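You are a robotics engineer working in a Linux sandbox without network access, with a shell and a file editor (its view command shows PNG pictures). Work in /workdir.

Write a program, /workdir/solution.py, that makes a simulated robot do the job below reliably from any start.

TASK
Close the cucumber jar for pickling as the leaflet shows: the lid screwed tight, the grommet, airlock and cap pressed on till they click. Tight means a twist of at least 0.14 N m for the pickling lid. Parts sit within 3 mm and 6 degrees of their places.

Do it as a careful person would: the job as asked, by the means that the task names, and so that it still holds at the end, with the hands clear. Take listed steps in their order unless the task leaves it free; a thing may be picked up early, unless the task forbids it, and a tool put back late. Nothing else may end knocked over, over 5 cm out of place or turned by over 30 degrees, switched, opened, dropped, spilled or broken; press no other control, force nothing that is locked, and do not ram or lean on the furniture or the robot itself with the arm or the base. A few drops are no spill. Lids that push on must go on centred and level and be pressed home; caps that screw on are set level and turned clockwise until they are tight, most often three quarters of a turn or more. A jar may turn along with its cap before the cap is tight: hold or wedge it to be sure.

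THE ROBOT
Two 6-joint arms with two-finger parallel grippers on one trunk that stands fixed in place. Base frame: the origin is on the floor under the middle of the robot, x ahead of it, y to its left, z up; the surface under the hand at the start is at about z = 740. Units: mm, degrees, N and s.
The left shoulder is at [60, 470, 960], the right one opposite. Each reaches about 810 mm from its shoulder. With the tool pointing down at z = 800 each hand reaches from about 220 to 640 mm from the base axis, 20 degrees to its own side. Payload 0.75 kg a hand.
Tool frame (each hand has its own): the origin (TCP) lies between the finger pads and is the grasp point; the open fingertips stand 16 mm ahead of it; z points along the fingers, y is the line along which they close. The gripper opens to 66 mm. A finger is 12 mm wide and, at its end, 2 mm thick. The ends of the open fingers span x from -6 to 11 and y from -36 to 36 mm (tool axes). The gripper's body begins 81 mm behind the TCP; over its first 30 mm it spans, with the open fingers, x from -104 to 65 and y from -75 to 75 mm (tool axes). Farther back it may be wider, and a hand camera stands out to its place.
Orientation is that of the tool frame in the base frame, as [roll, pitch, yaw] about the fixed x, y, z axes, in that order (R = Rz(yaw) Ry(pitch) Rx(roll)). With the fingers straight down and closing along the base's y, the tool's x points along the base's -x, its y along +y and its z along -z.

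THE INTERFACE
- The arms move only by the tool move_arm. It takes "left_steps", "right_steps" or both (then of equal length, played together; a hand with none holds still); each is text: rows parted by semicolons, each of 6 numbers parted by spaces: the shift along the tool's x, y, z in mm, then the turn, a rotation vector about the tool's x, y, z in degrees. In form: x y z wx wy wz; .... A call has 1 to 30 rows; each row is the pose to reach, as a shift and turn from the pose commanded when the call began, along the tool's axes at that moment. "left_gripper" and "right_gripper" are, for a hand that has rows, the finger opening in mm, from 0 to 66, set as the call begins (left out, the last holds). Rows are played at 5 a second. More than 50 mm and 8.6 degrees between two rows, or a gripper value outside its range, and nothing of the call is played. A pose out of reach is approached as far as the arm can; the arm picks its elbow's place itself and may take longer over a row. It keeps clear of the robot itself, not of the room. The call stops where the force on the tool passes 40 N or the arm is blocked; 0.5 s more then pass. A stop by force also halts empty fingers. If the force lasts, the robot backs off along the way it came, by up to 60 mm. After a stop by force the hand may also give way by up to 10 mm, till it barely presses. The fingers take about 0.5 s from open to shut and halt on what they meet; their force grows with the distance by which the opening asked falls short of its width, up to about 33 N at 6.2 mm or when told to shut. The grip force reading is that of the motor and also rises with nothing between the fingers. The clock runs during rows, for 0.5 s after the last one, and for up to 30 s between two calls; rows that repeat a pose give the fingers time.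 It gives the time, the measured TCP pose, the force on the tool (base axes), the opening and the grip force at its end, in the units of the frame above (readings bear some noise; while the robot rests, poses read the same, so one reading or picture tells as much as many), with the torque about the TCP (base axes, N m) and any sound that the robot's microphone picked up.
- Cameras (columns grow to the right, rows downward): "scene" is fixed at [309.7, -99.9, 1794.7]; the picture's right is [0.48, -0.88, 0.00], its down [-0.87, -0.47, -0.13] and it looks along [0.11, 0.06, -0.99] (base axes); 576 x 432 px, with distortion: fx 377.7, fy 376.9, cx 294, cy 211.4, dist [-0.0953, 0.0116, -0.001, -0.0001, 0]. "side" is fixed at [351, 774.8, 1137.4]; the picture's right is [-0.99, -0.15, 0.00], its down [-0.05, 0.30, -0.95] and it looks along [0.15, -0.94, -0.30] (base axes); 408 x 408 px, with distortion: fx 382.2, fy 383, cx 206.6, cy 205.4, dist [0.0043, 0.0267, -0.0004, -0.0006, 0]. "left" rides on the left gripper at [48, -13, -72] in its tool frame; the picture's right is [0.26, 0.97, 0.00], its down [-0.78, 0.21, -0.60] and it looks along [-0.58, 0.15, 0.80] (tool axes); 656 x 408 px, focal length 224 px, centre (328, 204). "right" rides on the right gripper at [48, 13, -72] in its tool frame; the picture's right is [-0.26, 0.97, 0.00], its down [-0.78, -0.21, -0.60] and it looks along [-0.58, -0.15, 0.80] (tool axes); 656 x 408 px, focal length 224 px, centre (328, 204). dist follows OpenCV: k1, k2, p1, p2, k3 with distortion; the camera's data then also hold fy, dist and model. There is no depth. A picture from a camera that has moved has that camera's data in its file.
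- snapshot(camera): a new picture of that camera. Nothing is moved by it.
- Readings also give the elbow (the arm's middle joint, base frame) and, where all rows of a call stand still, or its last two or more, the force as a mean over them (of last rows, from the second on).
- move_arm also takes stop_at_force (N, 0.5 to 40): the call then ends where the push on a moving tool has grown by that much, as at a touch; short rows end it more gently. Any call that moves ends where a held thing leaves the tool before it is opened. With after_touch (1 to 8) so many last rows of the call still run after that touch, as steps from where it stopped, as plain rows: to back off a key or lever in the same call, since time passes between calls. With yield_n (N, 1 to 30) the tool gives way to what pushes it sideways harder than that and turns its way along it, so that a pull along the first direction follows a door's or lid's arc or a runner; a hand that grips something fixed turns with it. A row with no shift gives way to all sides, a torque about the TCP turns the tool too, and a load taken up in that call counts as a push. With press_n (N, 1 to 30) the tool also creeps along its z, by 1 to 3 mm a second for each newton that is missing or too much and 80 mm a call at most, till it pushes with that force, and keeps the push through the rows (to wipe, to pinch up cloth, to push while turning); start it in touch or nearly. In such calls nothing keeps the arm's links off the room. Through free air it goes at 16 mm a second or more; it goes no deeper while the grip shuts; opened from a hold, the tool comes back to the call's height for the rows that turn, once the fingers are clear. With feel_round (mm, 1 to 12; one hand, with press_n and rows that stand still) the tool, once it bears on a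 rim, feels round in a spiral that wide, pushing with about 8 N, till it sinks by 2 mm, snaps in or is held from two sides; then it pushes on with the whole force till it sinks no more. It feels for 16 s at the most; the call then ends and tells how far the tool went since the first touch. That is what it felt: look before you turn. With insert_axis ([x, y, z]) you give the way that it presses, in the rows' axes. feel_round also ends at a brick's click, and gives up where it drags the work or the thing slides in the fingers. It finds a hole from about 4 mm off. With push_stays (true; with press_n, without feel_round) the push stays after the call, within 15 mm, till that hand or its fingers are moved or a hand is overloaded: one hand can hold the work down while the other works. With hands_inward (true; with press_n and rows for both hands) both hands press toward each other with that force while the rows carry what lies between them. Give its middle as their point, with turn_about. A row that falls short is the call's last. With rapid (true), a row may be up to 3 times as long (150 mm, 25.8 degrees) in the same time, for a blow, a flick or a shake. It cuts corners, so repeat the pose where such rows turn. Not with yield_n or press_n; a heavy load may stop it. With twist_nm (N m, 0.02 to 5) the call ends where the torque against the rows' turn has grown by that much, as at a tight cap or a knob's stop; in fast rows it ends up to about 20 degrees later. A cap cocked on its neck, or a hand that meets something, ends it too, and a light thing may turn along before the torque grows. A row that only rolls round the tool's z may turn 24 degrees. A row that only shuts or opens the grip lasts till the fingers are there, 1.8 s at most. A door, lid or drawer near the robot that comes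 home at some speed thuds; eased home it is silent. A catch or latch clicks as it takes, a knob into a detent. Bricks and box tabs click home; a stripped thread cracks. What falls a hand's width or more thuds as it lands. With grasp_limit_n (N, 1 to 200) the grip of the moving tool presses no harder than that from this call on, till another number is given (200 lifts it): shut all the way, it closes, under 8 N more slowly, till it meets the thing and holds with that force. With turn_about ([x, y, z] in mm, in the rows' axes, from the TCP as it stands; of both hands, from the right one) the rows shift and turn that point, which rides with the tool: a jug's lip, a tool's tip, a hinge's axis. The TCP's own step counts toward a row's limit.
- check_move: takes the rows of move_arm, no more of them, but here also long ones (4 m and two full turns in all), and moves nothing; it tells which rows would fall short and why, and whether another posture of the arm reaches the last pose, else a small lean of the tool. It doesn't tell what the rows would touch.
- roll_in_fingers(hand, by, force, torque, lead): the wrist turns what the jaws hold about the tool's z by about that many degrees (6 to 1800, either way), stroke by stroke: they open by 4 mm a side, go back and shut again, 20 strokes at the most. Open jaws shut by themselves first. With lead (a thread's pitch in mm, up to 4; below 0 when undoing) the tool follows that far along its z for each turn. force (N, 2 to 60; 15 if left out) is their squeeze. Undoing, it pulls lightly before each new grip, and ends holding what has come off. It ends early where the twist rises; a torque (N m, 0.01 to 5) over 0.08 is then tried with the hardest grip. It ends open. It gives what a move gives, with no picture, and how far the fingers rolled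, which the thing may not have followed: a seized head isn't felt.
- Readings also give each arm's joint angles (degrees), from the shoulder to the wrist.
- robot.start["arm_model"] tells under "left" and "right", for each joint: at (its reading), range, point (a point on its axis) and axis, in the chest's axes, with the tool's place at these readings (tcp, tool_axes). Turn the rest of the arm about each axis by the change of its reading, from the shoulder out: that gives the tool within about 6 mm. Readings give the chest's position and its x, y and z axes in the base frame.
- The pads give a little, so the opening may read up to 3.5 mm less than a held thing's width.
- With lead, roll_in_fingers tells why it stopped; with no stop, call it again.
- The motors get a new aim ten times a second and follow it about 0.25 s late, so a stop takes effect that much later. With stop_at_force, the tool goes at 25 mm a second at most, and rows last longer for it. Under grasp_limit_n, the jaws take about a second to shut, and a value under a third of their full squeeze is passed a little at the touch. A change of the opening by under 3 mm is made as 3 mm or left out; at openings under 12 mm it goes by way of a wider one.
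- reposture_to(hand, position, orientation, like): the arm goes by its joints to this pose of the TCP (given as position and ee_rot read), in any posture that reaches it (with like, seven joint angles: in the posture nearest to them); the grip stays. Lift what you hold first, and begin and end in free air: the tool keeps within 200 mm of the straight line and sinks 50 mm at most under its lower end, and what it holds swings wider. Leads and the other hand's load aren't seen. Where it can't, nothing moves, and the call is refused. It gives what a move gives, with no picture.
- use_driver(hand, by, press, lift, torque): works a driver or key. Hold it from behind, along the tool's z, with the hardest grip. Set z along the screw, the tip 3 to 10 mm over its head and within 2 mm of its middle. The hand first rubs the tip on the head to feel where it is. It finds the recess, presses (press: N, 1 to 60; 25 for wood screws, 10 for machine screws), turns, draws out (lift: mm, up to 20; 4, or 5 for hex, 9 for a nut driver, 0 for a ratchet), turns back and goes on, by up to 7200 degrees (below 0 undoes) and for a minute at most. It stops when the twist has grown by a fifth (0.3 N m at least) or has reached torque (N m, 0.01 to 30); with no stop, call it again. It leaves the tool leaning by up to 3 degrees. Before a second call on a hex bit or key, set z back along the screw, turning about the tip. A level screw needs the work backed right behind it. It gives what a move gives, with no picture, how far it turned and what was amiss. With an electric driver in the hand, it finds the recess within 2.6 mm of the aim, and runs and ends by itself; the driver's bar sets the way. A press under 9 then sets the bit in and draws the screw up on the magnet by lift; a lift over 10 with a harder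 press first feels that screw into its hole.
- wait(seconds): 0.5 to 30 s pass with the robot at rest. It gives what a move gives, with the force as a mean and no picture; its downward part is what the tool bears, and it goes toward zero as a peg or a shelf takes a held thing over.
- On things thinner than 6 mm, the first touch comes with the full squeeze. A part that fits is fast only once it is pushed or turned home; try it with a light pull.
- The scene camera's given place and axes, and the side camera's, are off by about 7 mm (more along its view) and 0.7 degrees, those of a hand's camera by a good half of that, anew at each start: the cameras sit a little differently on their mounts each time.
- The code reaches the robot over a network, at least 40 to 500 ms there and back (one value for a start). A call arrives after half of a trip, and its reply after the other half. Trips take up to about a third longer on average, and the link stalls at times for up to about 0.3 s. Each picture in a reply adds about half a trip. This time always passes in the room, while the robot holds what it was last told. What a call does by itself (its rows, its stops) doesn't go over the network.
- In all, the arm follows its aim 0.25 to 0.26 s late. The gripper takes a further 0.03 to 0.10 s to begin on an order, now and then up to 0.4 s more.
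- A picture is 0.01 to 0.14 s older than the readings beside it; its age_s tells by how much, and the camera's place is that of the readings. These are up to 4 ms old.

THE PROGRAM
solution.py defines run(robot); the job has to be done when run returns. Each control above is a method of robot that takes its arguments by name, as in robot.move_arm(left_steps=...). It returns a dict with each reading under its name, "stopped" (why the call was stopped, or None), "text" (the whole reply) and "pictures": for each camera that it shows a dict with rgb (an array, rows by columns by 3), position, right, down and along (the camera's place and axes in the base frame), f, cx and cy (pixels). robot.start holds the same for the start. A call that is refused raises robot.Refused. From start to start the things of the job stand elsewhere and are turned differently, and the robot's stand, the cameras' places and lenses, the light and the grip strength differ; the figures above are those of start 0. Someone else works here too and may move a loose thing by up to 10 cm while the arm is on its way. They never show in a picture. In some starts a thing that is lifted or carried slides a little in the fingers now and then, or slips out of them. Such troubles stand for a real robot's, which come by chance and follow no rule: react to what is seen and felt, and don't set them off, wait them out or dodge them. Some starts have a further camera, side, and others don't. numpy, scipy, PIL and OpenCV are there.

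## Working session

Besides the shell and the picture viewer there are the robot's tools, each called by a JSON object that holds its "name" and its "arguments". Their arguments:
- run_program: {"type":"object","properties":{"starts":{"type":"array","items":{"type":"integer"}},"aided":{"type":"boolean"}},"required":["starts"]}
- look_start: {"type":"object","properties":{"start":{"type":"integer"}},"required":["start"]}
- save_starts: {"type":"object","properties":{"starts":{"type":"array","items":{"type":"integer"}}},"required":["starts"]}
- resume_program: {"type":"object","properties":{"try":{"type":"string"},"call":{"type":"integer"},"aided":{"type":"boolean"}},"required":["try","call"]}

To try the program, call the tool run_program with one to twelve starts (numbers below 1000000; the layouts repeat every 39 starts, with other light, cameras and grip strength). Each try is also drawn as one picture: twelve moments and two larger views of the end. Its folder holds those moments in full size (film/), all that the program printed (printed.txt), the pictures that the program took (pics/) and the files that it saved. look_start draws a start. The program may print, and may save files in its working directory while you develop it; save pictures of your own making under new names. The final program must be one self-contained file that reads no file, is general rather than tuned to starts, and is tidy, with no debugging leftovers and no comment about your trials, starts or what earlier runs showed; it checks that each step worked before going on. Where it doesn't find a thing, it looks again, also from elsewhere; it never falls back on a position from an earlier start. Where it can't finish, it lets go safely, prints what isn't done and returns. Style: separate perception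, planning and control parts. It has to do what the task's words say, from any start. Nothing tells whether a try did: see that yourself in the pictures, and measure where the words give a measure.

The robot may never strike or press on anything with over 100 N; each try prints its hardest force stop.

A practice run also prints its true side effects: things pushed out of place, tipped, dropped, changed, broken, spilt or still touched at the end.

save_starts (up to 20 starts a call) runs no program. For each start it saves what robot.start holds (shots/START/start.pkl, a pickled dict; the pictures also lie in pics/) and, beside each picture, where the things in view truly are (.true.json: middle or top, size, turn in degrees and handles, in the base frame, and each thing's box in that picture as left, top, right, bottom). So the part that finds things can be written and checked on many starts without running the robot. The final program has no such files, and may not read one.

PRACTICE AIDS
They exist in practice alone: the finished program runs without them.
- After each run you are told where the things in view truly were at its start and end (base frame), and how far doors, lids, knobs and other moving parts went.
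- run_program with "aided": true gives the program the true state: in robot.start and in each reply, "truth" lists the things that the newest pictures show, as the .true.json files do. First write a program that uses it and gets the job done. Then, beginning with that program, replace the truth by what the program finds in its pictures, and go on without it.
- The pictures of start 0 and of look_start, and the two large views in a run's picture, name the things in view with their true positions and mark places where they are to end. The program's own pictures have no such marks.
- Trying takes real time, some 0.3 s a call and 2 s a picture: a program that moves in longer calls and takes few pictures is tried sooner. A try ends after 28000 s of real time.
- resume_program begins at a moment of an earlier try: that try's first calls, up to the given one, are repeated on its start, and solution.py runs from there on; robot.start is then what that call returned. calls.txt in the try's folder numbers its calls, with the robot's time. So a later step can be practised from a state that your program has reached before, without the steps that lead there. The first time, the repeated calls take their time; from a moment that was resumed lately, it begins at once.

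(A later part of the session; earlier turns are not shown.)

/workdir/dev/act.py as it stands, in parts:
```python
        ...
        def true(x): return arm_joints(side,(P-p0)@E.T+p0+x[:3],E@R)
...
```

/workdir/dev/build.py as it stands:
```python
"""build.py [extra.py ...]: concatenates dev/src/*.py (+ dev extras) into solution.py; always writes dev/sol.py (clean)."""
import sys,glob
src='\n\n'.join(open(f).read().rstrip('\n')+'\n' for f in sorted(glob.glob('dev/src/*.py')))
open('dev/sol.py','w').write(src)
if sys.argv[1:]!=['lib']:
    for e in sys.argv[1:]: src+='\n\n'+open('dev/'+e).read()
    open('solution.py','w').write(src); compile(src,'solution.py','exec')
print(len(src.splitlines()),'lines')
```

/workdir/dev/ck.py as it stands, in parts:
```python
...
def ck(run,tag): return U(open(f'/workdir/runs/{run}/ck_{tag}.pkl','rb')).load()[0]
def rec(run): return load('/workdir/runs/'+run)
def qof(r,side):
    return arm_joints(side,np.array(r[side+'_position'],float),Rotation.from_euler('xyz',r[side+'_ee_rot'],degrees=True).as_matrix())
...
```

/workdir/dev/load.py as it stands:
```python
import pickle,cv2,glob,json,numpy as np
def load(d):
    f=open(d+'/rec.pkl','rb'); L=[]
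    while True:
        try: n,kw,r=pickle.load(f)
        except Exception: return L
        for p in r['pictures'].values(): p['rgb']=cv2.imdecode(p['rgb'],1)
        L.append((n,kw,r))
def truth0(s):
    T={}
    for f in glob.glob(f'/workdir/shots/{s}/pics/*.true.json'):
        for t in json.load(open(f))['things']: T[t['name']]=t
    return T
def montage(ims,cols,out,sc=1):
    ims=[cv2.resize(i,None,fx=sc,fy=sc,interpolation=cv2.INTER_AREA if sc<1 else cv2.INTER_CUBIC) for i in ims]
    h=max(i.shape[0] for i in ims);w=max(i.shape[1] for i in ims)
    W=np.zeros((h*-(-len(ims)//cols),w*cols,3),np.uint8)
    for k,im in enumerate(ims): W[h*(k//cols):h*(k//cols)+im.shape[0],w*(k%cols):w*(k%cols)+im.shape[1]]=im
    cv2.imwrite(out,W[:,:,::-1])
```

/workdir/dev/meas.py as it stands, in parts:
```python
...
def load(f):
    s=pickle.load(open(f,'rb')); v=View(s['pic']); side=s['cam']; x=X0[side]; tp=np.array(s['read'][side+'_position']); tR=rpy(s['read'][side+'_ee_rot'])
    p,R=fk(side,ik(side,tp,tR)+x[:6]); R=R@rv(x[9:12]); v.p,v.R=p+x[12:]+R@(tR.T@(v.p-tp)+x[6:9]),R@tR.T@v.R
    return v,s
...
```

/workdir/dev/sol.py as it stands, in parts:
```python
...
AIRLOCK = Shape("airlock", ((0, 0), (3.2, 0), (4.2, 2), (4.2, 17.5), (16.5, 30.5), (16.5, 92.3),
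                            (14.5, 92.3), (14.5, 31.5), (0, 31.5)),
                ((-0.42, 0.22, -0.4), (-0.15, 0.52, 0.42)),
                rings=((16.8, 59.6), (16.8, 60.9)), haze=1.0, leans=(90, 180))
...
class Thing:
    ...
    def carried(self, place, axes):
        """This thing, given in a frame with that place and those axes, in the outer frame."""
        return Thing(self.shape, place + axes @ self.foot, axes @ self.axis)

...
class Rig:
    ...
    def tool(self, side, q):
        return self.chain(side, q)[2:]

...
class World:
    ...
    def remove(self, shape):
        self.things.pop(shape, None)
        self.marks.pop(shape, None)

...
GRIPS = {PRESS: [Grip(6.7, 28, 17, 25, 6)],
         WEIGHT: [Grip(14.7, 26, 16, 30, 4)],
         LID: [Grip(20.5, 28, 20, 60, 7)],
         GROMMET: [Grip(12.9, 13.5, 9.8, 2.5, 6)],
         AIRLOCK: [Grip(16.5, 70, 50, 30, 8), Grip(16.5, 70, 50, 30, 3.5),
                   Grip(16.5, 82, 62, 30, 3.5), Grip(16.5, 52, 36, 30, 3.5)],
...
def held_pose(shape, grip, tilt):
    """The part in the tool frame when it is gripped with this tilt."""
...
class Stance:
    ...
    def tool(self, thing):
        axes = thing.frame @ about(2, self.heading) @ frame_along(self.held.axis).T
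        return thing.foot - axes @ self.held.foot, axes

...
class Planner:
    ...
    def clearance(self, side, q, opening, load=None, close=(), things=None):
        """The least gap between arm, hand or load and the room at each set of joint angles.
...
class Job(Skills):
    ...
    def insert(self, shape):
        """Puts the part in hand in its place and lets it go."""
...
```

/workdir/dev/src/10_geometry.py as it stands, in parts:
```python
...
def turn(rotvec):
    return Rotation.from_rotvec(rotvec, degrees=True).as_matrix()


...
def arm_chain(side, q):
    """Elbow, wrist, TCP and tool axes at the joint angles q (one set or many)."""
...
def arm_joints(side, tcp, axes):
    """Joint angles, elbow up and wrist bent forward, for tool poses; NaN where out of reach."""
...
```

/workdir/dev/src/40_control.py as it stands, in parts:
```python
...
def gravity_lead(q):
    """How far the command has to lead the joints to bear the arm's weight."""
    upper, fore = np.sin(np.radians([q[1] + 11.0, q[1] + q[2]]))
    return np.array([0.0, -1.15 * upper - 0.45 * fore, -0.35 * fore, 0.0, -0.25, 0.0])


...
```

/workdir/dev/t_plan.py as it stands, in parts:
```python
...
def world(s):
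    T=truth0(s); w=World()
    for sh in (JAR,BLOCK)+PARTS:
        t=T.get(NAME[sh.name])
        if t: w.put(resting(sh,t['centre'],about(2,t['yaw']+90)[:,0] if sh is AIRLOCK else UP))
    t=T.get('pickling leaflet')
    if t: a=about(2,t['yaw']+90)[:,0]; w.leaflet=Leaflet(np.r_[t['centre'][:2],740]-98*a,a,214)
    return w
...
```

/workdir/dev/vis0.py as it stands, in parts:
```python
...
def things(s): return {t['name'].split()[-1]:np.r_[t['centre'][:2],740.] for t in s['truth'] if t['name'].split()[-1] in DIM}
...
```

```bash
cd /workdir && cat dev/ck.py dev/tr.py dev/pm.py dev/t_plan.py dev/t_hold.py
```

```text
"""Offline: load a checkpoint of a run and its recording."""
import sys,os,pickle,numpy as np
sys.path.insert(0,'/workdir/dev')
from load import *
import builtins
G={'__name__':'solx'}
import types
mod=types.ModuleType('solx'); sys.modules['solx']=mod
exec(compile(open('/workdir/dev/sol.py').read(),'sol.py','exec'),mod.__dict__)
globals().update({k:v for k,v in mod.__dict__.items() if not k.startswith('__')})
builtins._G=mod.__dict__
np.set_printoptions(precision=2,suppress=True,linewidth=170)
class U(pickle.Unpickler):
    def persistent_load(s,n): return None if n=='ROBOT' else mod.__dict__[n.upper()]
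def ck(run,tag): return U(open(f'/workdir/runs/{run}/ck_{tag}.pkl','rb')).load()[0]
def rec(run): return load('/workdir/runs/'+run)
def qof(r,side):
    return arm_joints(side,np.array(r[side+'_position'],float),Rotation.from_euler('xyz',r[side+'_ee_rot'],degrees=True).as_matrix())
def viewof(job,L,n):
    name,kw,r=L[n]; cam=kw['camera']
    op=next(x[2][cam+'_grip_width'] for x in L[n::-1] if cam+'_grip_width' in x[2]) if cam in SIDES else None
    v=View(cam,r['pictures'][cam])
    if cam in SIDES: a=Arm(cam,next(x[2] for x in L[n::-1] if cam+'_grip_width' in x[2])); a.read_view(v)
    return job.rig.aim(v)
"""tr.py run from to [name..]: log lines between two call numbers, with the truth."""
import sys; sys.path.insert(0,'/workdir/dev')
from load import *
run,a,b=sys.argv[1],int(sys.argv[2]),int(sys.argv[3]); names=sys.argv[4:]
L=load('/workdir/runs/'+run); done=set(); last={}
for line in open(f'/workdir/runs/{run}/log.txt'):
    try: n=int(line.split()[0])
    except Exception: continue
    if a<=n<=b:
        w=line.split(); o=' '.join(w[:1]+w[2:])[:150].replace('[ ','[')
        if n not in done and n<len(L):
            done.add(n)
            for t in L[n][2].get('truth') or []:
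                s='%s t%s'%(np.array(t['centre'],int),t.get('tilt'))
                if any(t['name'].endswith(x) for x in names) and last.get(t['name'])!=s: o+='  T %s %s'%(t['name'].split()[-1][:3],s); last[t['name']]=s
        if w[2]=='off': print('   ',' '.join(w[2:]),end='\n')
        else: print(o)
"""pm.py run:n[:x,y,w,h] ... -> /tmp/m.png (montage of overlays)"""
import sys,cv2,numpy as np
ims=[]
for a in sys.argv[1:]:
    p=a.split(':'); im=cv2.imread(f'/workdir/runs/{p[0]}/p{int(p[1]):03d}.png')
    if len(p)>2:
        if p[2]=='z':
            m=(im[...,1]==0)&(im[...,2]==255); ys,xs=np.nonzero(m); cx,cy=(int(np.median(xs)),int(np.median(ys))) if len(xs) else (328,204)
            x,y,w,h=np.clip(cx-109,0,656-218),np.clip(cy-68,0,408-136),218,136
        else: x,y,w,h=map(int,p[2].split(','))
        im=cv2.resize(im[y:y+h,x:x+w],(656,408),interpolation=cv2.INTER_CUBIC)
    cv2.putText(im,a,(60,14),0,.5,(255,255,0),1); ims.append(im)
c=2 if len(ims)<=6 else 3
while len(ims)%c: ims.append(ims[0]*0)
cv2.imwrite('/tmp/m.png',np.vstack([np.hstack(ims[i:i+c]) for i in range(0,len(ims),c)]))
from t_survey import *
SEAT={PRESS:121,WEIGHT:124,LID:151,GROMMET:178,AIRLOCK:177,FLOAT:240,CAP:260}
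RISE={PRESS:65,WEIGHT:60,LID:35,GROMMET:35,AIRLOCK:45,FLOAT:50,CAP:35}
def world(s):
    T=truth0(s); w=World()
    for sh in (JAR,BLOCK)+PARTS:
        t=T.get(NAME[sh.name])
        if t: w.put(resting(sh,t['centre'],about(2,t['yaw']+90)[:,0] if sh is AIRLOCK else UP))
    t=T.get('pickling leaflet')
    if t: a=about(2,t['yaw']+90)[:,0]; w.leaflet=Leaflet(np.r_[t['centre'][:2],740]-98*a,a,214)
    return w
def tilt(st): return round(float(np.degrees(np.arctan2(-st.held.axis[0],-st.held.axis[2]))))
if __name__=='__main__':
  for s in (map(int,sys.argv[1:]) if sys.argv[1:] else range(39)):
    w=world(s); P=Planner(w); out=[]; t0=time.time()
    for sh in PARTS:
        goal=Thing(sh,w.things[JAR].at(SEAT[sh])); o=sh.name[:2]+':'
        try:
          while sh in w.things:
            st,to=P.first_leg(w.things[sh],goal,RISE[sh]); rise=RISE[sh] if to is goal else HOVER; e=P.headed(st,to,rise); o+='%s%d%s'%(st.side[0],tilt(st),'' if st.cost<8 else '[%.0f]'%st.cost)
            q0=P.joints(st,w.things[sh],HOVER); w.remove(sh); P.route(st.side,q0,P.joints(e,to,rise),st.grip.opening,st.held); w.put(to)
            if to is goal: o+='(%.1f)'%e.cost; break
        except Trouble as e: o+='!'+str(e)[:12]
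        w.put(goal); w.stack.append(sh); out.append(o.ljust(17))
    print(s,'%.0fs'%(time.time()-t0),*out)
"""t_hold.py run..: the true middle of the held part in the tool frame, at each picture while it is held."""
import sys; sys.path.insert(0,'/workdir/dev')
from ck import *
NAME={'jar':'cucumber jar','press':'pickle press','weight':'pickling weight','lid':'pickling lid','grommet':'grommet','airlock':'airlock','float':'airlock float','cap':'airlock cap','block':'airlock block'}
def tr(r,name): return next((t for t in r.get('truth') or [] if t['name']==NAME[name]),None)
def gauge(job,r):
    A=[];B=[]
    for sh,t in job.world.things.items():
        x=tr(r,sh.name)
        if x and sh not in (BLOCK,) and np.linalg.norm(t.middle-x['centre'])<15: A.append(x['centre'][:2]);B.append(t.middle[:2])
    A=np.array(A);B=np.array(B); a=A-A.mean(0); b=B-B.mean(0); th=np.arctan2(np.sum(a[:,0]*b[:,1]-a[:,1]*b[:,0]),np.sum(a*b))
    R=about(2,np.degrees(th)); t=np.r_[B.mean(0),0]-R@np.r_[A.mean(0),0]
    return lambda p:R@np.array(p)+t
if __name__=='__main__':
  for run in sys.argv[1:]:
    L=rec(run); lines=[l.split() for l in open(f'/workdir/runs/{run}/log.txt') if l.split() and l.split()[0].isdigit()]
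    part=None; out=None; print(run)
    for w in lines:
        n=int(w[0])
        if w[2]=='CHECKPOINT': part=w[3]; job=ck(run,part); g=gauge(job,L[n][2]) if part in('press','weight') else g
        if w[2]=='PICK': side=w[4]
        if w[2]=='HELD':
            if out: print(out)
            e0=None; out='  %-7s'%part; holding=True; last=-1
        if out and holding and n!=last and (w[2] in('HELD','fit') or w[2]=='mv' and 'stopped' in ' '.join(w)):
            last=n; r=next(x[2] for x in L[n::-1] if side+'_position' in x[2]); t=tr(r,part)
            tcp,ax=job.rig.tool(side,qof(r,side))
            if t:
                e=(g(t['centre'])-tcp)@ax
                if e0 is None: e0=e
                if np.linalg.norm(e-e0)<25: out+=' %d:(%.0f,%.0f t%s)'%(n,*(e-e0)[[0,2]],t['tilt'])
        if w[2]=='SLID' and out: out+=' SLID'+''.join(' '.join(w[3:]).replace('[ ','['))
        if w[2] in('LEAVE','SET_DOWN') or w[2]=='TROUBLE' and 'slipped' in w: holding=False
    print(out)
```

```bash
cd /workdir && ls runs/028_start29/p3*.png | tr '\n' ' ' | sed 's/runs.028_start29.//g'; ls shots/29/pics; python3 dev/pm.py 028_start29:334 028_start29:336 028_start29:342 028_start29:344; python3 dev/build.py lib; python3 dev/t_plan.py 29 30 35 37
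```

```text
p301.png p311.png p328.png p332.png p334.png p336.png p340.png p342.png p344.png p348.png p350.png p352.png p356.png p358.png p360.png p364.png p366.png p368.png 000_left.json
000_left.png
000_left.true.json
000_right.json
000_right.png
000_right.true.json
000_scene.json
000_scene.png
000_scene.true.json
000_side.json
000_side.png
000_side.true.json
2272 lines
29 50s pr:l6r6(0.6)      we:r24(1.0)       li:l30(1.7)       gr:r12(1.3)       ai:r117[23]l48(0.4) fl:r18(1.9)       ca:r18(0.6)      
30 18s pr:r12(0.5)       we:l-24(5.5)      li:l30(1.0)       gr:r-6(1.3)       ai:r-132l-63(2.1) fl:r-6(1.7)       ca:r0(0.6)       
35 16s pr:l0r6(0.5)      we:l-6r6(1.0)     li:r30(0.8)       gr:r6(1.3)        ai:r-72(1.9)      fl:r12(2.1)       ca:r36[49](0.6)  
37 22s pr:r6(0.5)        we:l-6r6(1.0)     li:l18r6(0.9)     gr:r6(1.3)        ai:r-108r42(0.5)  fl:r18(1.6)       ca:l48[16]r12(0.8)
```

View /tmp/m.png

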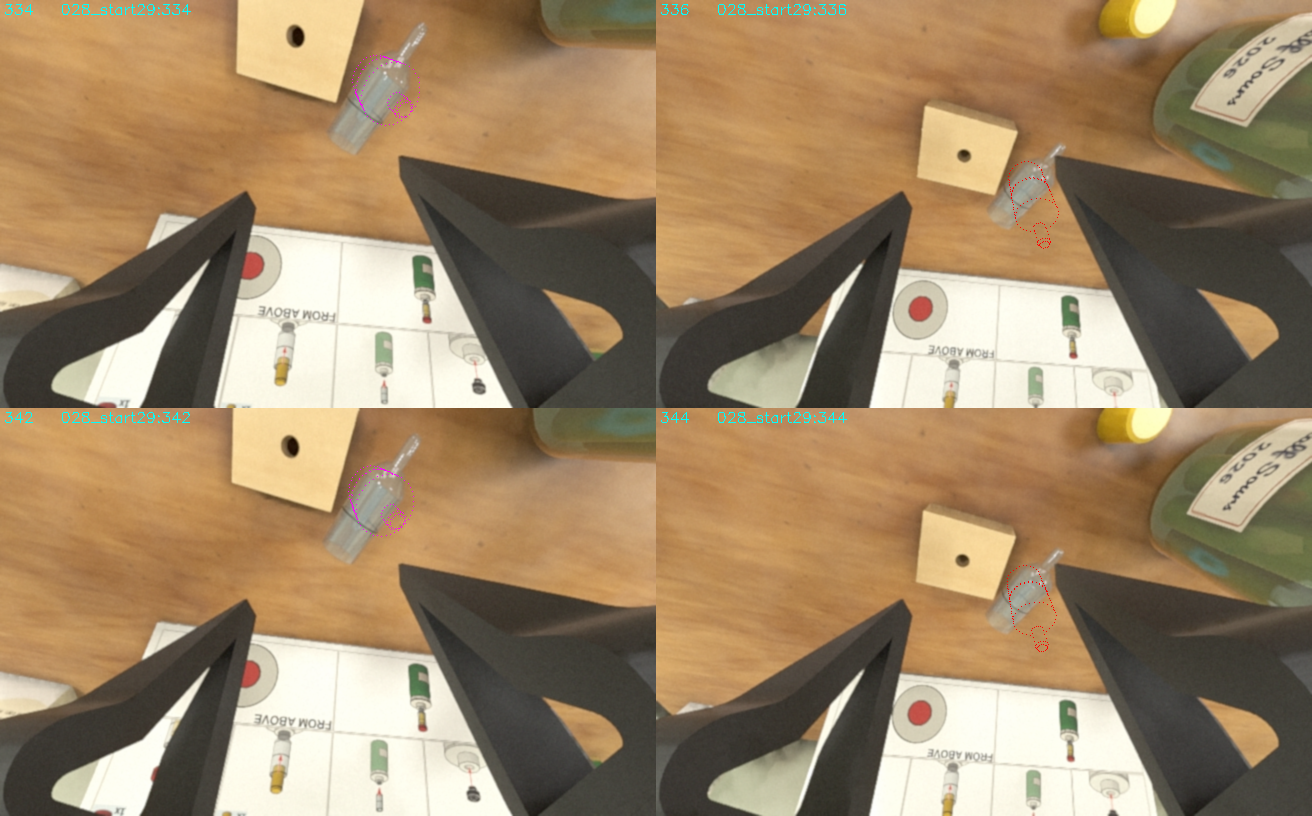

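```bash
cd /workdir && python3 -c "
import json
for t in json.load(open('shots/29/pics/000_scene.true.json'))if 1 else []:
    print(t if isinstance(t,str) else {k:v for k,v in t.items()})
" | grep -i "block\|leaflet" | cut -c1-400; python3 dev/tr.py 028_start31 288 320 airlock | grep -v "  off" | cut -c1-190
```

```text
288 mv r 4 p [263. -262.2 949.7] F [-0.7 0.1 -1.9] tz 0.01 g 0.0 16.9  T air [ 276 -229  757] t91
288 TROUBLE the airlock has slipped out of the fingers
288 FIND
289 mv r 22 p [314.2 -270.2 845.3] F [-0.9 0.4 0.5] tz -0.04 g 66.0 0.1
290 SWEEP
290 fit p290 airlock 0.90/0.70/0.95 d [1.2 -3.9 0.2] 4.8 deg foot [248.6 -260.5 756.7]
290 fit p290 airlock 0.64/0.63/1.00 d [0.3 9.6 -0.1] 4.7 deg foot [326.6 -168.1 756.4]
291 mv r 4 p [346.8 -228.7 905.9] F [-1.3 -0.5 -2.3] tz 0.02 g 66.0 0.1
293 mv r 5 p [370.7 -348.9 904.9] F [2.9 0. 0.4] tz -0.05 g 66.0 0.1
294 IDENT airlock 2 ('lean 90 head 51', array([278.9, -227.1, 758.3]))
294 PICK airlock right tilt 90 head 20 cost 2.0 [278.9 -227.1 758.3]
295 mv r 6 p [299.2 -216.3 825.3] F [0.7 0.2 1.8] tz 0.0 g 49.0 0.0
296 fit p296 airlock 0.89/0.94/0.95 d [-1.5 2. -1.8] 0.5 deg foot [248.1 -260.7 756.5]
296 fit p296 airlock 0.61/1.00/1.00 d [5.5 8.5 1.1] 0.4 deg foot [326.1 -168. 757.6]
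296 fit p296 airlock 0.88/0.94/0.95 d [-0.1 -0. -0.2] 0.0 deg foot [248. -260.7 756.2]
297 mv r 3 p [293.3 -215.8 771.4] F [1.2 0. 0.7] tz -0.04 g 49.0 0.1
298 fit p298 airlock 0.86/0.90/0.98 d [0.6 1. 0.3] 0.1 deg foot [248.6 -259.7 756.5]
299 mv r 2 p [291.7 -214.3 763.7] F [-0.5 -1.9 4.4] tz -0.1 g 49.0 0.0
300 mv r 2 p [292. -214.3 763.5] F [-2.2 -4.3 13.1] tz -0.11 g 48.5 0.0
301 mv r 4 p [292.7 -214.2 763.4] F [-0.7 -2.1 6.3] tz -0.01 g 31.8 32.9
301 HELD [-1.3 0. -1.3] [-1. 0. 0.01]
302 mv r 4 p [293.7 -214.6 817.9] F [-0.3 -0.4 -3.5] tz 0.0 g 31.8 32.7  T air [ 276 -230  812] t90
303 fit p303 airlock 0.96/0.63/0.96 d [0.9 -1.3 1. ] 1.9 deg foot [250.3 -261.6 813.2]  T air [ 276 -230  812] t91
303 INSERT
304 mv r 16 p [324.3 -234.3 1026.5] F [-2.1 -1. -1.3] tz -0.07 g 32.0 33.0  T air [ 292 -211  999] t54
305 fit p305 airlock 0.43/0.64/0.81 d [-0.1 -0.2 0.1] 0.3 deg foot [346.9 -239. 961.2] BAD
305 fit p305 airlock 0.47/0.66/0.81 d [-4.9 3.6 -5.2] 5.5 deg foot [342.1 -235.2 955.9] BAD
305 fit p305 airlock 0.54/0.67/0.84 d [6.1 -2.9 -1.9] 5.8 deg foot [353. -241.7 959.2] BAD
305 fit p305 lid 0.92/0.56/1.00 d [-0.8 0.7 0.4] 0.0 deg foot [320.4 -98.9 891.4]
306 mv r 7 p [324.6 -111.3 1025.2] F [-3.2 -0.6 0.8] tz 0.06 g 32.0 33.4  T air [ 287  -83 1019] t80
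307 mv r 2 p [325. -109.8 1010.9] F [1.1 0.2 1.1] tz 0.06 g 32.0 32.6  T air [ 287  -82 1004] t80
308 fit p308 airlock 0.42/0.65/0.91 d [-0.1 0.2 -0.1] 0.3 deg foot [320.9 -98.3 943. ] BAD  T air [ 287  -81 1004] t80
308 fit p308 airlock 0.50/0.64/0.96 d [8.3 -3.7 -2.6] 7.0 deg foot [329.4 -102.2 940.6] BAD
308 fit p308 airlock 0.63/0.64/1.00 d [18.1 -10.7 -10.5] 15.6 deg foot [339.2 -109.2 932.7]
309 mv r 2 p [324.9 -110.1 1006.4] F [0.2 -0.9 1.3] tz 0.0 g 32.0 33.2  T air [ 287  -82 1000] t80
310 mv r 2 p [323.9 -110.3 1003.4] F [1.1 -0.5 0.2] tz -0.01 g 32.0 32.6  T air [286 -82 997] t80
311 mv r 2 p [323.4 -110.4 999.3] F [0.2 0.6 1. ] tz 0.04 g 32.0 33.0  T air [286 -82 993] t80
312 mv r 3 p [323.8 -110. 989.8] F [0.1 -0.7 0.8] tz 0.01 g 32.0 32.9  T air [286 -82 983] t80
313 mv r 2 p [323.2 -110.7 985. ] F [-1.5 -1. 1.2] tz 0.01 g 32.0 32.8  T air [286 -82 978] t80
314 mv r 2 p [323.4 -110.4 981.4] F [-1. -0.4 0.5] tz 0.08 g 32.0 33.1  T air [286 -82 974] t80
315 mv r 2 p [323.6 -109.5 980.3] F [-1.3 -1.2 1.8] tz 0.04 g 32.0 33.2  T air [286 -81 973] t80
316 mv r 2 p [323.4 -110.1 979.1] F [1.1 0.6 0.5] tz 0.02 g 32.0 33.1  T air [286 -82 972] t80
317 fit p317 airlock 0.33/0.63/0.94 d [0.5 -0.7 -0.3] 0.4 deg foot [320.8 -99. 910.9] BAD
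317 fit p317 airlock 0.46/0.69/0.84 d [-0.1 -0.6 -5.3] 1.2 deg foot [320.3 -98.9 905.8] BAD
317 fit p317 airlock 0.70/0.62/0.90 d [23.9 -13.6 -9.9] 22.0 deg foot [344.3 -111.9 901.2]
317 TROUBLE nothing bears the airlock where the jar was
317 BACK_OFF
318 mv r 3 p [323.4 -109.9 978.7] F [0.3 -0.1 -1.1] tz 0.0 g 32.0 32.7  T air [286 -81 971] t80
319 mv r 4 p [323.9 -109.4 1034.7] F [-0.2 -0.4 -2.3] tz -0.05 g 32.0 33.3  T air [ 286  -81 1028] t79
319 FIND_JAR
320 mv r 22 p [304.8 -535.7 1110.3] F [3.1 -0.9 1.8] tz 0.09 g 32.0 32.5  T air [ 298 -537 1063] t8
```

```bash
cd /workdir && python3 dev/tr.py 028_start26 322 366 airlock | grep -v "  off" | cut -c1-190; ls runs/028_start31/p29*.png runs/028_start31/p3[01]*.png | sed 's/.*\///' | tr '\n' ' '
```

```text
p290.png p292.png p294.png p296.png p298.png p303.png p305.png p308.png p317.png Traceback (most recent call last):
  File "/workdir/dev/tr.py", line 5, in <module>
    L=load('/workdir/runs/'+run); done=set(); last={}
  File "/workdir/dev/load.py", line 3, in load
    f=open(d+'/rec.pkl','rb'); L=[]
FileNotFoundError: [Errno 2] No such file or directory: '/workdir/runs/028_start26/rec.pkl'
```

```bash
cd /workdir && cat > /tmp/a.py <<'E'
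import sys; sys.path.insert(0,'/workdir/dev')
from ck import *
run='028_start31'; L=rec(run); job=ck(run,'airlock')
q0=qof(L[302][2],'right'); q1=qof(L[304][2],'right'); print(q0,q1, L[304][2]['text'][-400:])
rows=np.array([r.split() for r in L[304][1]['right_steps'].split(';')],float)
P0,R0=arm_chain('right',q0+gravity_lead(q0))[2:]
held=held_pose(AIRLOCK,GRIPS[AIRLOCK][0],90); job.world.remove(AIRLOCK)
for r in rows:
    q=arm_joints('right',P0+R0@r[:3],R0@turn(r[3:])); q=q-gravity_lead(q)
    t=held.carried(*job.rig.tool('right',q))
    print(q.round(0),t.foot.round(0),t.axis,job.planner.clearance('right',q[None],32,held))
print({k.name:t.foot for k,t in job.world.things.items()})
for n in (302,303,304,305,306): print(n,[(t['name'],t['centre'],t.get('tilt'),t.get('yaw')) for t in L[n][2]['truth'] if t['name'] in('airlock','cucumber jar')], L[n][2].get('heard'))
E
python3 /tmp/a.py; python3 dev/pm.py 028_start31:303 028_start31:305 028_start31:308 028_start31:317
```

```text
[ 36.96  19.59 116.7   23.35  53.4  -30.52] [  20.13   22.6    87.02   46.59  116.05 -127.52] 173.7, 64.1, -33.3]
right_ft_force: [-2.1, -1.0, -1.3]
right_torque: [-0.1, -0.06, -0.07]
right_grip_width: 32.0
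right_grip_force: 33.0
right_joint angles: [20.1, 22.6, 0.0, 86.9, 46.6, 116.1, -127.5]
right_elbow: [219.9, -411.0, 1213.8]
right joints allow a turn about the tool's z of: [300.0, -40.0]
chest position: [0.1, -0.0, 959.9]
chest axes: [[1.0, 0.0, 0.0], [0.0, 1.0, 0.0], [0.0, 0.0, 1.0]]
[ 36.  20. 115.  25.  58. -37.] [ 251. -266.  814.] [0.57 0.82 0.01] [20.43]
[ 34.  21. 113.  27.  62. -45.] [ 259. -267.  824.] [0.48 0.87 0.05] [29.16]
[ 33.  21. 111.  28.  67. -52.] [ 267. -268.  833.] [0.4  0.91 0.1 ] [34.]
[ 32.  21. 108.  30.  72. -59.] [ 275. -268.  841.] [0.31 0.94 0.17] [33.95]
[ 31.  22. 106.  32.  76. -66.] [ 283. -267.  850.] [0.23 0.94 0.24] [31.27]
[ 29.  22. 104.  33.  81. -73.] [ 291. -266.  858.] [0.15 0.94 0.32] [30.82]
[ 28.  22. 102.  35.  85. -79.] [ 299. -264.  867.] [0.07 0.91 0.41] [28.82]
[ 27.  22. 100.  36.  89. -86.] [ 307. -261.  875.] [-0.    0.87  0.49] [28.42]
[ 26.  23.  98.  38.  93. -92.] [ 314. -259.  884.] [-0.07  0.82  0.57] [32.97]
[ 25.  23.  96.  39.  97. -98.] [ 321. -256.  894.] [-0.13  0.75  0.65] [34.]
[  24.   23.   94.   41.  101. -104.] [ 327. -253.  903.] [-0.19  0.66  0.72] [34.]
[  23.   23.   93.   42.  105. -110.] [ 333. -250.  914.] [-0.24  0.57  0.79] [34.]
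[  22.   23.   91.   44.  108. -116.] [ 339. -247.  925.] [-0.28  0.47  0.84] [34.]
[  21.   24.   89.   45.  112. -122.] [ 344. -244.  937.] [-0.32  0.36  0.88] [34.]
[  20.   24.   87.   46.  116. -128.] [ 348. -241.  949.] [-0.35  0.24  0.91] [34.]
[  20.   23.   87.   46.  116. -128.] [ 347. -241.  954.] [-0.36  0.22  0.91] [34.]
{'float': array([ 341.43, -369.34,  740.  ]), 'cap': array([ 488.71, -207.77,  740.  ]), 'jar': array([321.37, -99.37, 738.4 ]), 'block': array([ 412., -248.,  740.]), 'press': array([321.56, -98.71, 861.58]), 'weight': array([321.45, -99.37, 864.8 ]), 'lid': array([321.17, -99.57, 891.05]), 'grommet': array([321.17, -99.57, 920.5 ])}
302 [('cucumber jar', [320.0, -104.0, 823.0], 0, 120.0), ('airlock', [276.0, -230.0, 812.0], 90, 142.0)] None
303 [('cucumber jar', [320.0, -104.0, 823.0], 0, 120.0), ('airlock', [276.0, -230.0, 812.0], 91, 142.0)] None
304 [('cucumber jar', [320.0, -104.0, 823.0], 0, 120.0), ('airlock', [292.0, -211.0, 999.0], 54, -114.0)] None
305 [('cucumber jar', [320.0, -104.0, 823.0], 0, 120.0), ('airlock', [292.0, -211.0, 999.0], 54, -114.0)] None
306 [('cucumber jar', [320.0, -104.0, 823.0], 0, 120.0), ('airlock', [287.0, -83.0, 1019.0], 80, -120.0)] None
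```

View /tmp/m.png

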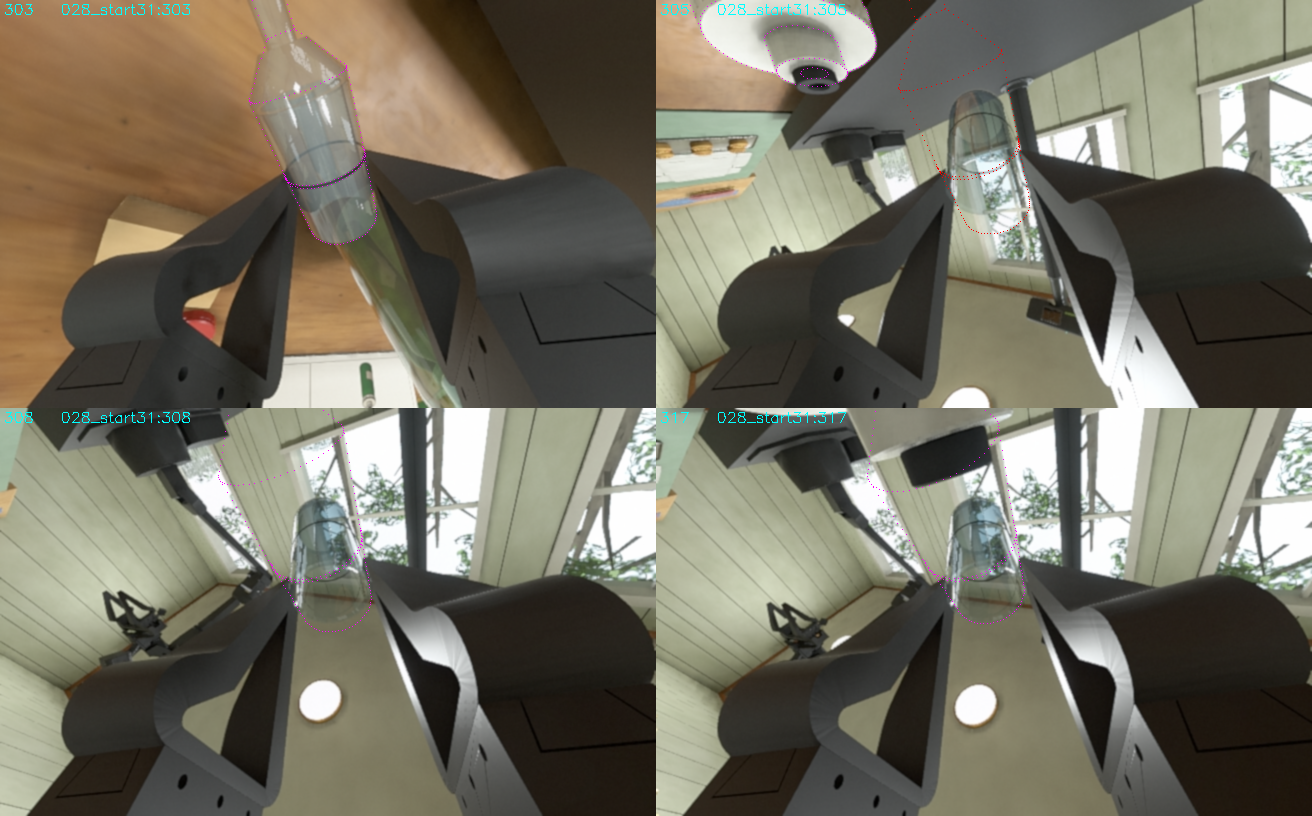

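```bash
cd /workdir && awk '$1>=332 && $1<=366' runs/028_start26/log.txt | cut -c11-150 | grep -v "^ *off" ; awk '$1>=640 && $1<=684' runs/028_start26/log.txt | cut -c1-150 | grep -v " off" | tail -42
```

```text
IDENT airlock 2 ('lean 90 head -148', array([472.3,  42.6, 754.9]))
PICK airlock left tilt -54 head 185 cost 3.7 [472.3  42.6 754.9]
  mv l 13 p [449.2  18.4 822. ] F [-1.8  4.3  0.4] tz -0.01 g 49.0 0.1  
    fit p334 airlock 0.89/1.00/1.00 d [0.3 1.  0.4] 0.3 deg foot [511.6  68.3 755.3] 
    fit p334 airlock 0.86/0.85/1.00 d [-5.8 -5.  -2.7] 1.5 deg foot [411.2   2.4 753.8] 
    fit p334 airlock 0.90/1.00/1.00 d [-0.  -0.1  0.1] 0.1 deg foot [511.6  68.2 755.4] 
  mv l 3 p [448.   20.6 768.9] F [-2.2  5.4  1.8] tz 0.04 g 49.0 0.1  
    fit p336 airlock 0.89/0.98/1.00 d [ 0.3 -0.8  0.2] 0.8 deg foot [511.9  67.4 755.5] 
  mv l 2 p [449.6  18.2 763.9] F [-1.4  3.7  1. ] tz 0.07 g 49.0 0.1  
  mv l 2 p [448.3  19.3 762.9] F [-0.6  2.3  0.8] tz 0.03 g 49.0 0.0  
  mv l 4 p [448.1  19.  762.6] F [-0.6  1.3  2.5] tz 0.01 g 32.6 33.6  
HELD [-0.7  0.  -0.8] [ 0.81  0.   -0.59]
  mv l 4 p [449.1  18.3 814.2] F [ 3.3 -3.9 -2.4] tz -0.02 g 32.6 33.0  
    fit p341 airlock 0.90/0.78/1.00 d [0.3 0.2 0.6] 0.1 deg foot [512.7  65.6 807.8] 
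INSERT
  mv l 20 p [ 311.8  341.7 1055.6] F [ 3.  -3.3  0.5] tz 0.02 g 32.6 32.5  
    fit p343 airlock 0.92/0.77/0.74 d [-1.  -0.4 -0.2] 0.6 deg foot [308.5 353.9 987.8] 
    fit p343 lid 0.71/0.83/1.00 d [-0.1  0.4  2.8] 0.0 deg foot [331.  308.  894.3] 
  mv l 4 p [ 334.2  298.6 1027.4] F [-2.2  2.6 -1.6] tz -0.06 g 32.6 33.7  
  mv l 3 p [ 334.4  296.2 1009.5] F [1.  0.6 1.5] tz -0.01 g 32.6 32.8  
    fit p346 airlock 0.86/0.80/0.83 d [0.1 0.5 0.2] 0.5 deg foot [332.2 309.1 942.3] 
    fit p346 airlock 0.85/0.80/0.83 d [0.  0.7 0.2] 0.7 deg foot [332.1 309.3 942.4] 
    fit p346 airlock 0.89/0.81/0.82 d [-1.4 10.3  1.2] 7.9 deg foot [330.7 318.9 943.3] 
SLID [0.4 0.2 0.3] 0.5 deg
    fit p346 lid 0.77/0.36/1.00 d [ 0.2 -0.7 -1.3] 0.0 deg foot [331.2 307.3 893. ] 
  mv l 2 p [ 332.7  294.1 1005.7] F [ 0.6 -0.2  0.8] tz -0.01 g 32.6 33.0  
  mv l 2 p [ 333.2  293.5 1004.8] F [-0.3 -0.6  0.5] tz 0.05 g 32.6 33.0  
  mv l 2 p [ 333.7  293.4 1003.4] F [ 0.8 -1.3  5.6] tz 0.01 g 32.6 32.5  
  mv l 3 p [ 333.7  293.5 1003.5] F [ 1.  -0.7  0.7] tz 0.01 g 32.6 32.6  
    fit p351 airlock 0.90/0.80/0.84 d [-0.2  0.   0. ] 0.1 deg foot [331.  306.1 936.3] 
LOWERED False
  mv l 2 p [ 332.4  293.5 1009.5] F [-0.2  0.5 -1.8] tz -0.01 g 32.6 32.9  
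    fit p353 airlock 0.82/0.81/0.83 d [ 0.6  0.3 -0.2] 0.3 deg foot [330.9 306.5 942. ] 
    fit p353 airlock 0.95/0.80/0.81 d [-1.1  8.8  1.2] 6.9 deg foot [329.2 315.  943.5] 
    fit p353 airlock 0.96/0.80/0.81 d [-1.2  9.   1.4] 7.2 deg foot [329.2 315.2 943.6] 
SLID [6.5 0.4 6.5] 7.2 deg
    fit p353 lid 0.75/0.40/1.00 d [ 0.4  0.2 -0.5] 0.0 deg foot [331.6 307.5 892.4] 
  mv l 3 p [ 335.7  291.6 1008.6] F [ 0.3 -2.3 -1.3] tz -0.04 g 32.6 33.1  
  mv l 2 p [ 337.2  293.3 1007.1] F [ 2.5 -2.  -0.5] tz -0.01 g 32.6 32.6  
  mv l 2 p [ 335.3  293.2 1007.9] F [ 1.7 -1.5 -1.1] tz -0.05 g 32.6 33.1  
  mv l 2 p [ 335.7  294.  1004.7] F [-1.1  0.2  3.2] tz -0.06 g 32.6 33.3  
  mv l 2 p [ 335.7  293.7 1004.8] F [-2.6  3.6  0.6] tz -0.04 g 32.6 33.3  
  mv l 2 p [ 335.9  292.2 1004.7] F [-2.7  2.4 -0.4] tz -0.05 g 32.6 33.2  
  mv l 2 p [ 336.   292.3 1004.7] F [-2.4  2.5  3.7] tz -0.05 g 32.6 32.7  
  mv l 2 p [ 336.1  292.  1004.5] F [-3.3  1.4  8.6] tz -0.05 g 32.6 32.5  
  mv l 3 p [ 336.   292.  1004.8] F [-1.2  0.8 -1.6] tz 0.01 g 32.6 32.9  
    fit p363 airlock 0.81/0.84/0.77 d [ 1.2 -0.3 -0.2] 0.9 deg foot [332.8 305.  936.7] 
    fit p363 airlock 0.89/0.81/0.71 d [ 2.1 -5.   0.1] 3.7 deg foot [333.7 300.3 937. ] 
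    fit p363 airlock 0.88/0.81/0.71 d [ 1.9 -5.   0.1] 3.6 deg foot [333.5 300.3 937. ] 
LOWERED False
  mv l 3 p [ 334.   294.3 1010.9] F [ 3.8 -3.4  0.2] tz 0.02 g 32.6 33.3  
    fit p365 airlock 0.76/0.81/0.82 d [ 0.6 -0.1 -0.2] 0.5 deg foot [331.7 307.1 942.4] 
    fit p365 airlock 0.91/0.81/0.78 d [ 1.7 -5.2  0.2] 3.7 deg foot [332.8 301.9 942.8] 
    fit p365 airlock 0.90/0.81/0.78 d [ 1.7 -5.3  0.1] 3.8 deg foot [332.8 301.9 942.7] 
SLID [-3.6  0.8 -4. ] 3.7 deg
    fit p365 lid 0.71/0.26/1.00 d [-0.2 -0.1  0.1] 0.0 deg foot [331.4 307.4 892.6] BAD
  mv l 2 p [ 336.1  295.8 1005.2] F [-0.6  0.3  0.7] tz 0.02 g 32.6 33.5  
651 928.2   mv l 3 p [ 336.   313.1 1002.8] F [0.3 0.7 1.5] tz 0.01 g 31.3 33.3  
652 929.3   mv l 2 p [ 333.2  311.9 1002.9] F [ 1.2 -1.5  1. ] tz 0.02 g 31.3 33.3  
653 930.5   mv l 2 p [ 334.8  312.4 1004. ] F [-0.1 -0.5  1.1] tz 0.04 g 31.3 33.3  
654 931.6   mv l 2 p [ 331.4  312.  1007.5] F [ 2.5 -1.3 -0.1] tz -0.08 g 31.3 32.9  
655 932.7   mv l 2 p [ 333.6  313.6 1006.1] F [ 3.3  1.4 -1.4] tz -0.07 g 31.3 33.0  
656 933.9   mv l 2 p [ 333.7  314.  1005.1] F [ 1.8  1.  -0.7] tz -0.01 g 31.3 32.8  
657 935.2   mv l 2 p [ 332.9  313.8 1003.4] F [ 2.   0.7 -0.2] tz -0.06 g 31.3 32.8  
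658 936.4   mv l 2 p [ 331.8  312.4 1000. ] F [1.6 1.8 0.5] tz -0.07 g 31.3 33.0  
659 937.5   mv l 2 p [ 331.8  312.4 1000. ] F [ 0.7  0.2 -1.7] tz 0.01 g 31.3 33.5  
660 938.6   mv l 2 p [ 332.7  313.4 1001.9] F [ 2.5  1.5 -1.8] tz -0.1 g 31.3 32.8  
661 939.8   mv l 2 p [ 332.4  312.8 1004.6] F [ 1.3 -0.4 -1. ] tz 0.0 g 31.3 33.1  
662 940.9   mv l 2 p [ 332.3  312.9 1003. ] F [ 1.9  0.9 -1.4] tz -0.08 g 31.3 33.4  
663 942.0   mv l 2 p [333.  313.  998.8] F [-2.5  2.4  5.5] tz 0.0 g 31.3 33.0  
664 943.2   mv l 2 p [333.5 313.3 995.6] F [-1.2  0.9  3.6] tz -0.03 g 31.3 32.7  
665 944.3   mv l 2 p [333.3 313.3 991. ] F [-0.9  1.1  1.1] tz 0.13 g 31.3 33.3  
666 945.5   mv l 2 p [333.7 313.  985.6] F [-1.4  3.1  1.5] tz 0.03 g 31.3 32.6  
667 946.7   mv l 2 p [333.9 313.  981.7] F [-1.1  3.2  2.8] tz 0.03 g 31.3 32.9  
668 947.8   mv l 2 p [333.3 312.  981.2] F [-2.3  3.1  5.6] tz 0.08 g 31.3 32.9  
669 949.0   mv l 2 p [333.7 312.5 980.7] F [-3.   4.8  7.7] tz 0.0 g 31.3 33.6  
670 950.1   mv l 2 p [334.3 312.7 980.2] F [-2.3  5.2 11.6] tz -0.05 g 31.3 33.2  
671 951.4   mv l 3 p [334.3 313.  981.2] F [-2.1  1.9  2.5] tz -0.01 g 31.3 33.2  
672 951.4     fit p672 airlock 0.83/0.85/0.94 d [-0.8  0.1  0.1] 0.6 deg foot [332.  304.5 918.3] 
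672 951.4     fit p672 airlock 0.90/0.84/0.93 d [-1.1  1.7  0.2] 1.7 deg foot [331.7 306.1 918.4] 
672 951.4     fit p672 airlock 0.90/0.84/0.93 d [-1.1  1.7  0.2] 1.7 deg foot [331.6 306.1 918.4] 
672 951.4 LOWERED True
673 953.9   mv l 4 p [334.1 313.9 980.4] F [ 0.4  2.7 10.4] tz 0.01 g 31.3 33.2  
674 955.5   mv l 4 p [334.3 314.  980.1] F [-1.5  2.7 16.7] tz -0.04 g 31.3 32.8  
675 957.0   mv l 4 p [334.3 314.2 979.9] F [-1.5  2.5 18.5] tz 0.03 g 31.3 33.1  
676 958.5   mv l 4 p [334.2 314.  979.9] F [-0.1  1.2 18.8] tz -0.08 g 31.3 33.2  
677 960.1   mv l 4 p [334.4 314.2 979.4] F [-0.8  0.2 21.6] tz 0.12 g 31.3 32.7  
678 961.6   mv l 4 p [334.4 314.1 979. ] F [ 0.4  0.2 22.9] tz -0.06 g 31.3 32.9  
679 963.1   mv l 4 p [334.3 314.6 979.1] F [-1.2  3.5 28.2] tz 0.01 g 31.3 33.4  {'heard': 'snap'}
680 964.5   mv l 3 p [334.3 314.5 979.6] F [-3.2  2.4  3.3] tz 0.0 g 31.3 32.6  
680 964.5 LEAVE
681 965.8   mv l 2 p [334.4 314.6 977.7] F [-1.3  0.2  1.4] tz 0.08 g 49.3 0.0  
682 967.2   mv l 3 p [ 334.3  313.8 1030.2] F [ 1.1 -0.9 -2.9] tz 0.07 g 49.3 0.1  
682 967.2 INSPECT
683 968.5   mv l 3 p [ 333.9  313.4 1055.9] F [ 0.8  0.6 -2.9] tz 0.02 g 49.3 0.1  
684 968.5     fit p684 lid 0.95/0.62/1.00 d [-0.1 -0.2 -0.2] 0.0 deg foot [331.3 306.1 892.3] 
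684 968.5     fit p684 airlock 0.91/1.00/0.96 d [-0.1 -0.3  0.4] 1.3 deg foot [331.3 305.8 917.4] 
684 968.5 CHECKPOINT float call 684
684 968.5 PICK float right tilt 0 head 355 cost 0.8 [ 558.5 -244.4  760.8]
```

```bash
cd /workdir && python3 dev/pm.py 028_start26:341 028_start26:346 028_start26:351 028_start26:353 028_start26:363 028_start26:365
```

```text
(no output)
```

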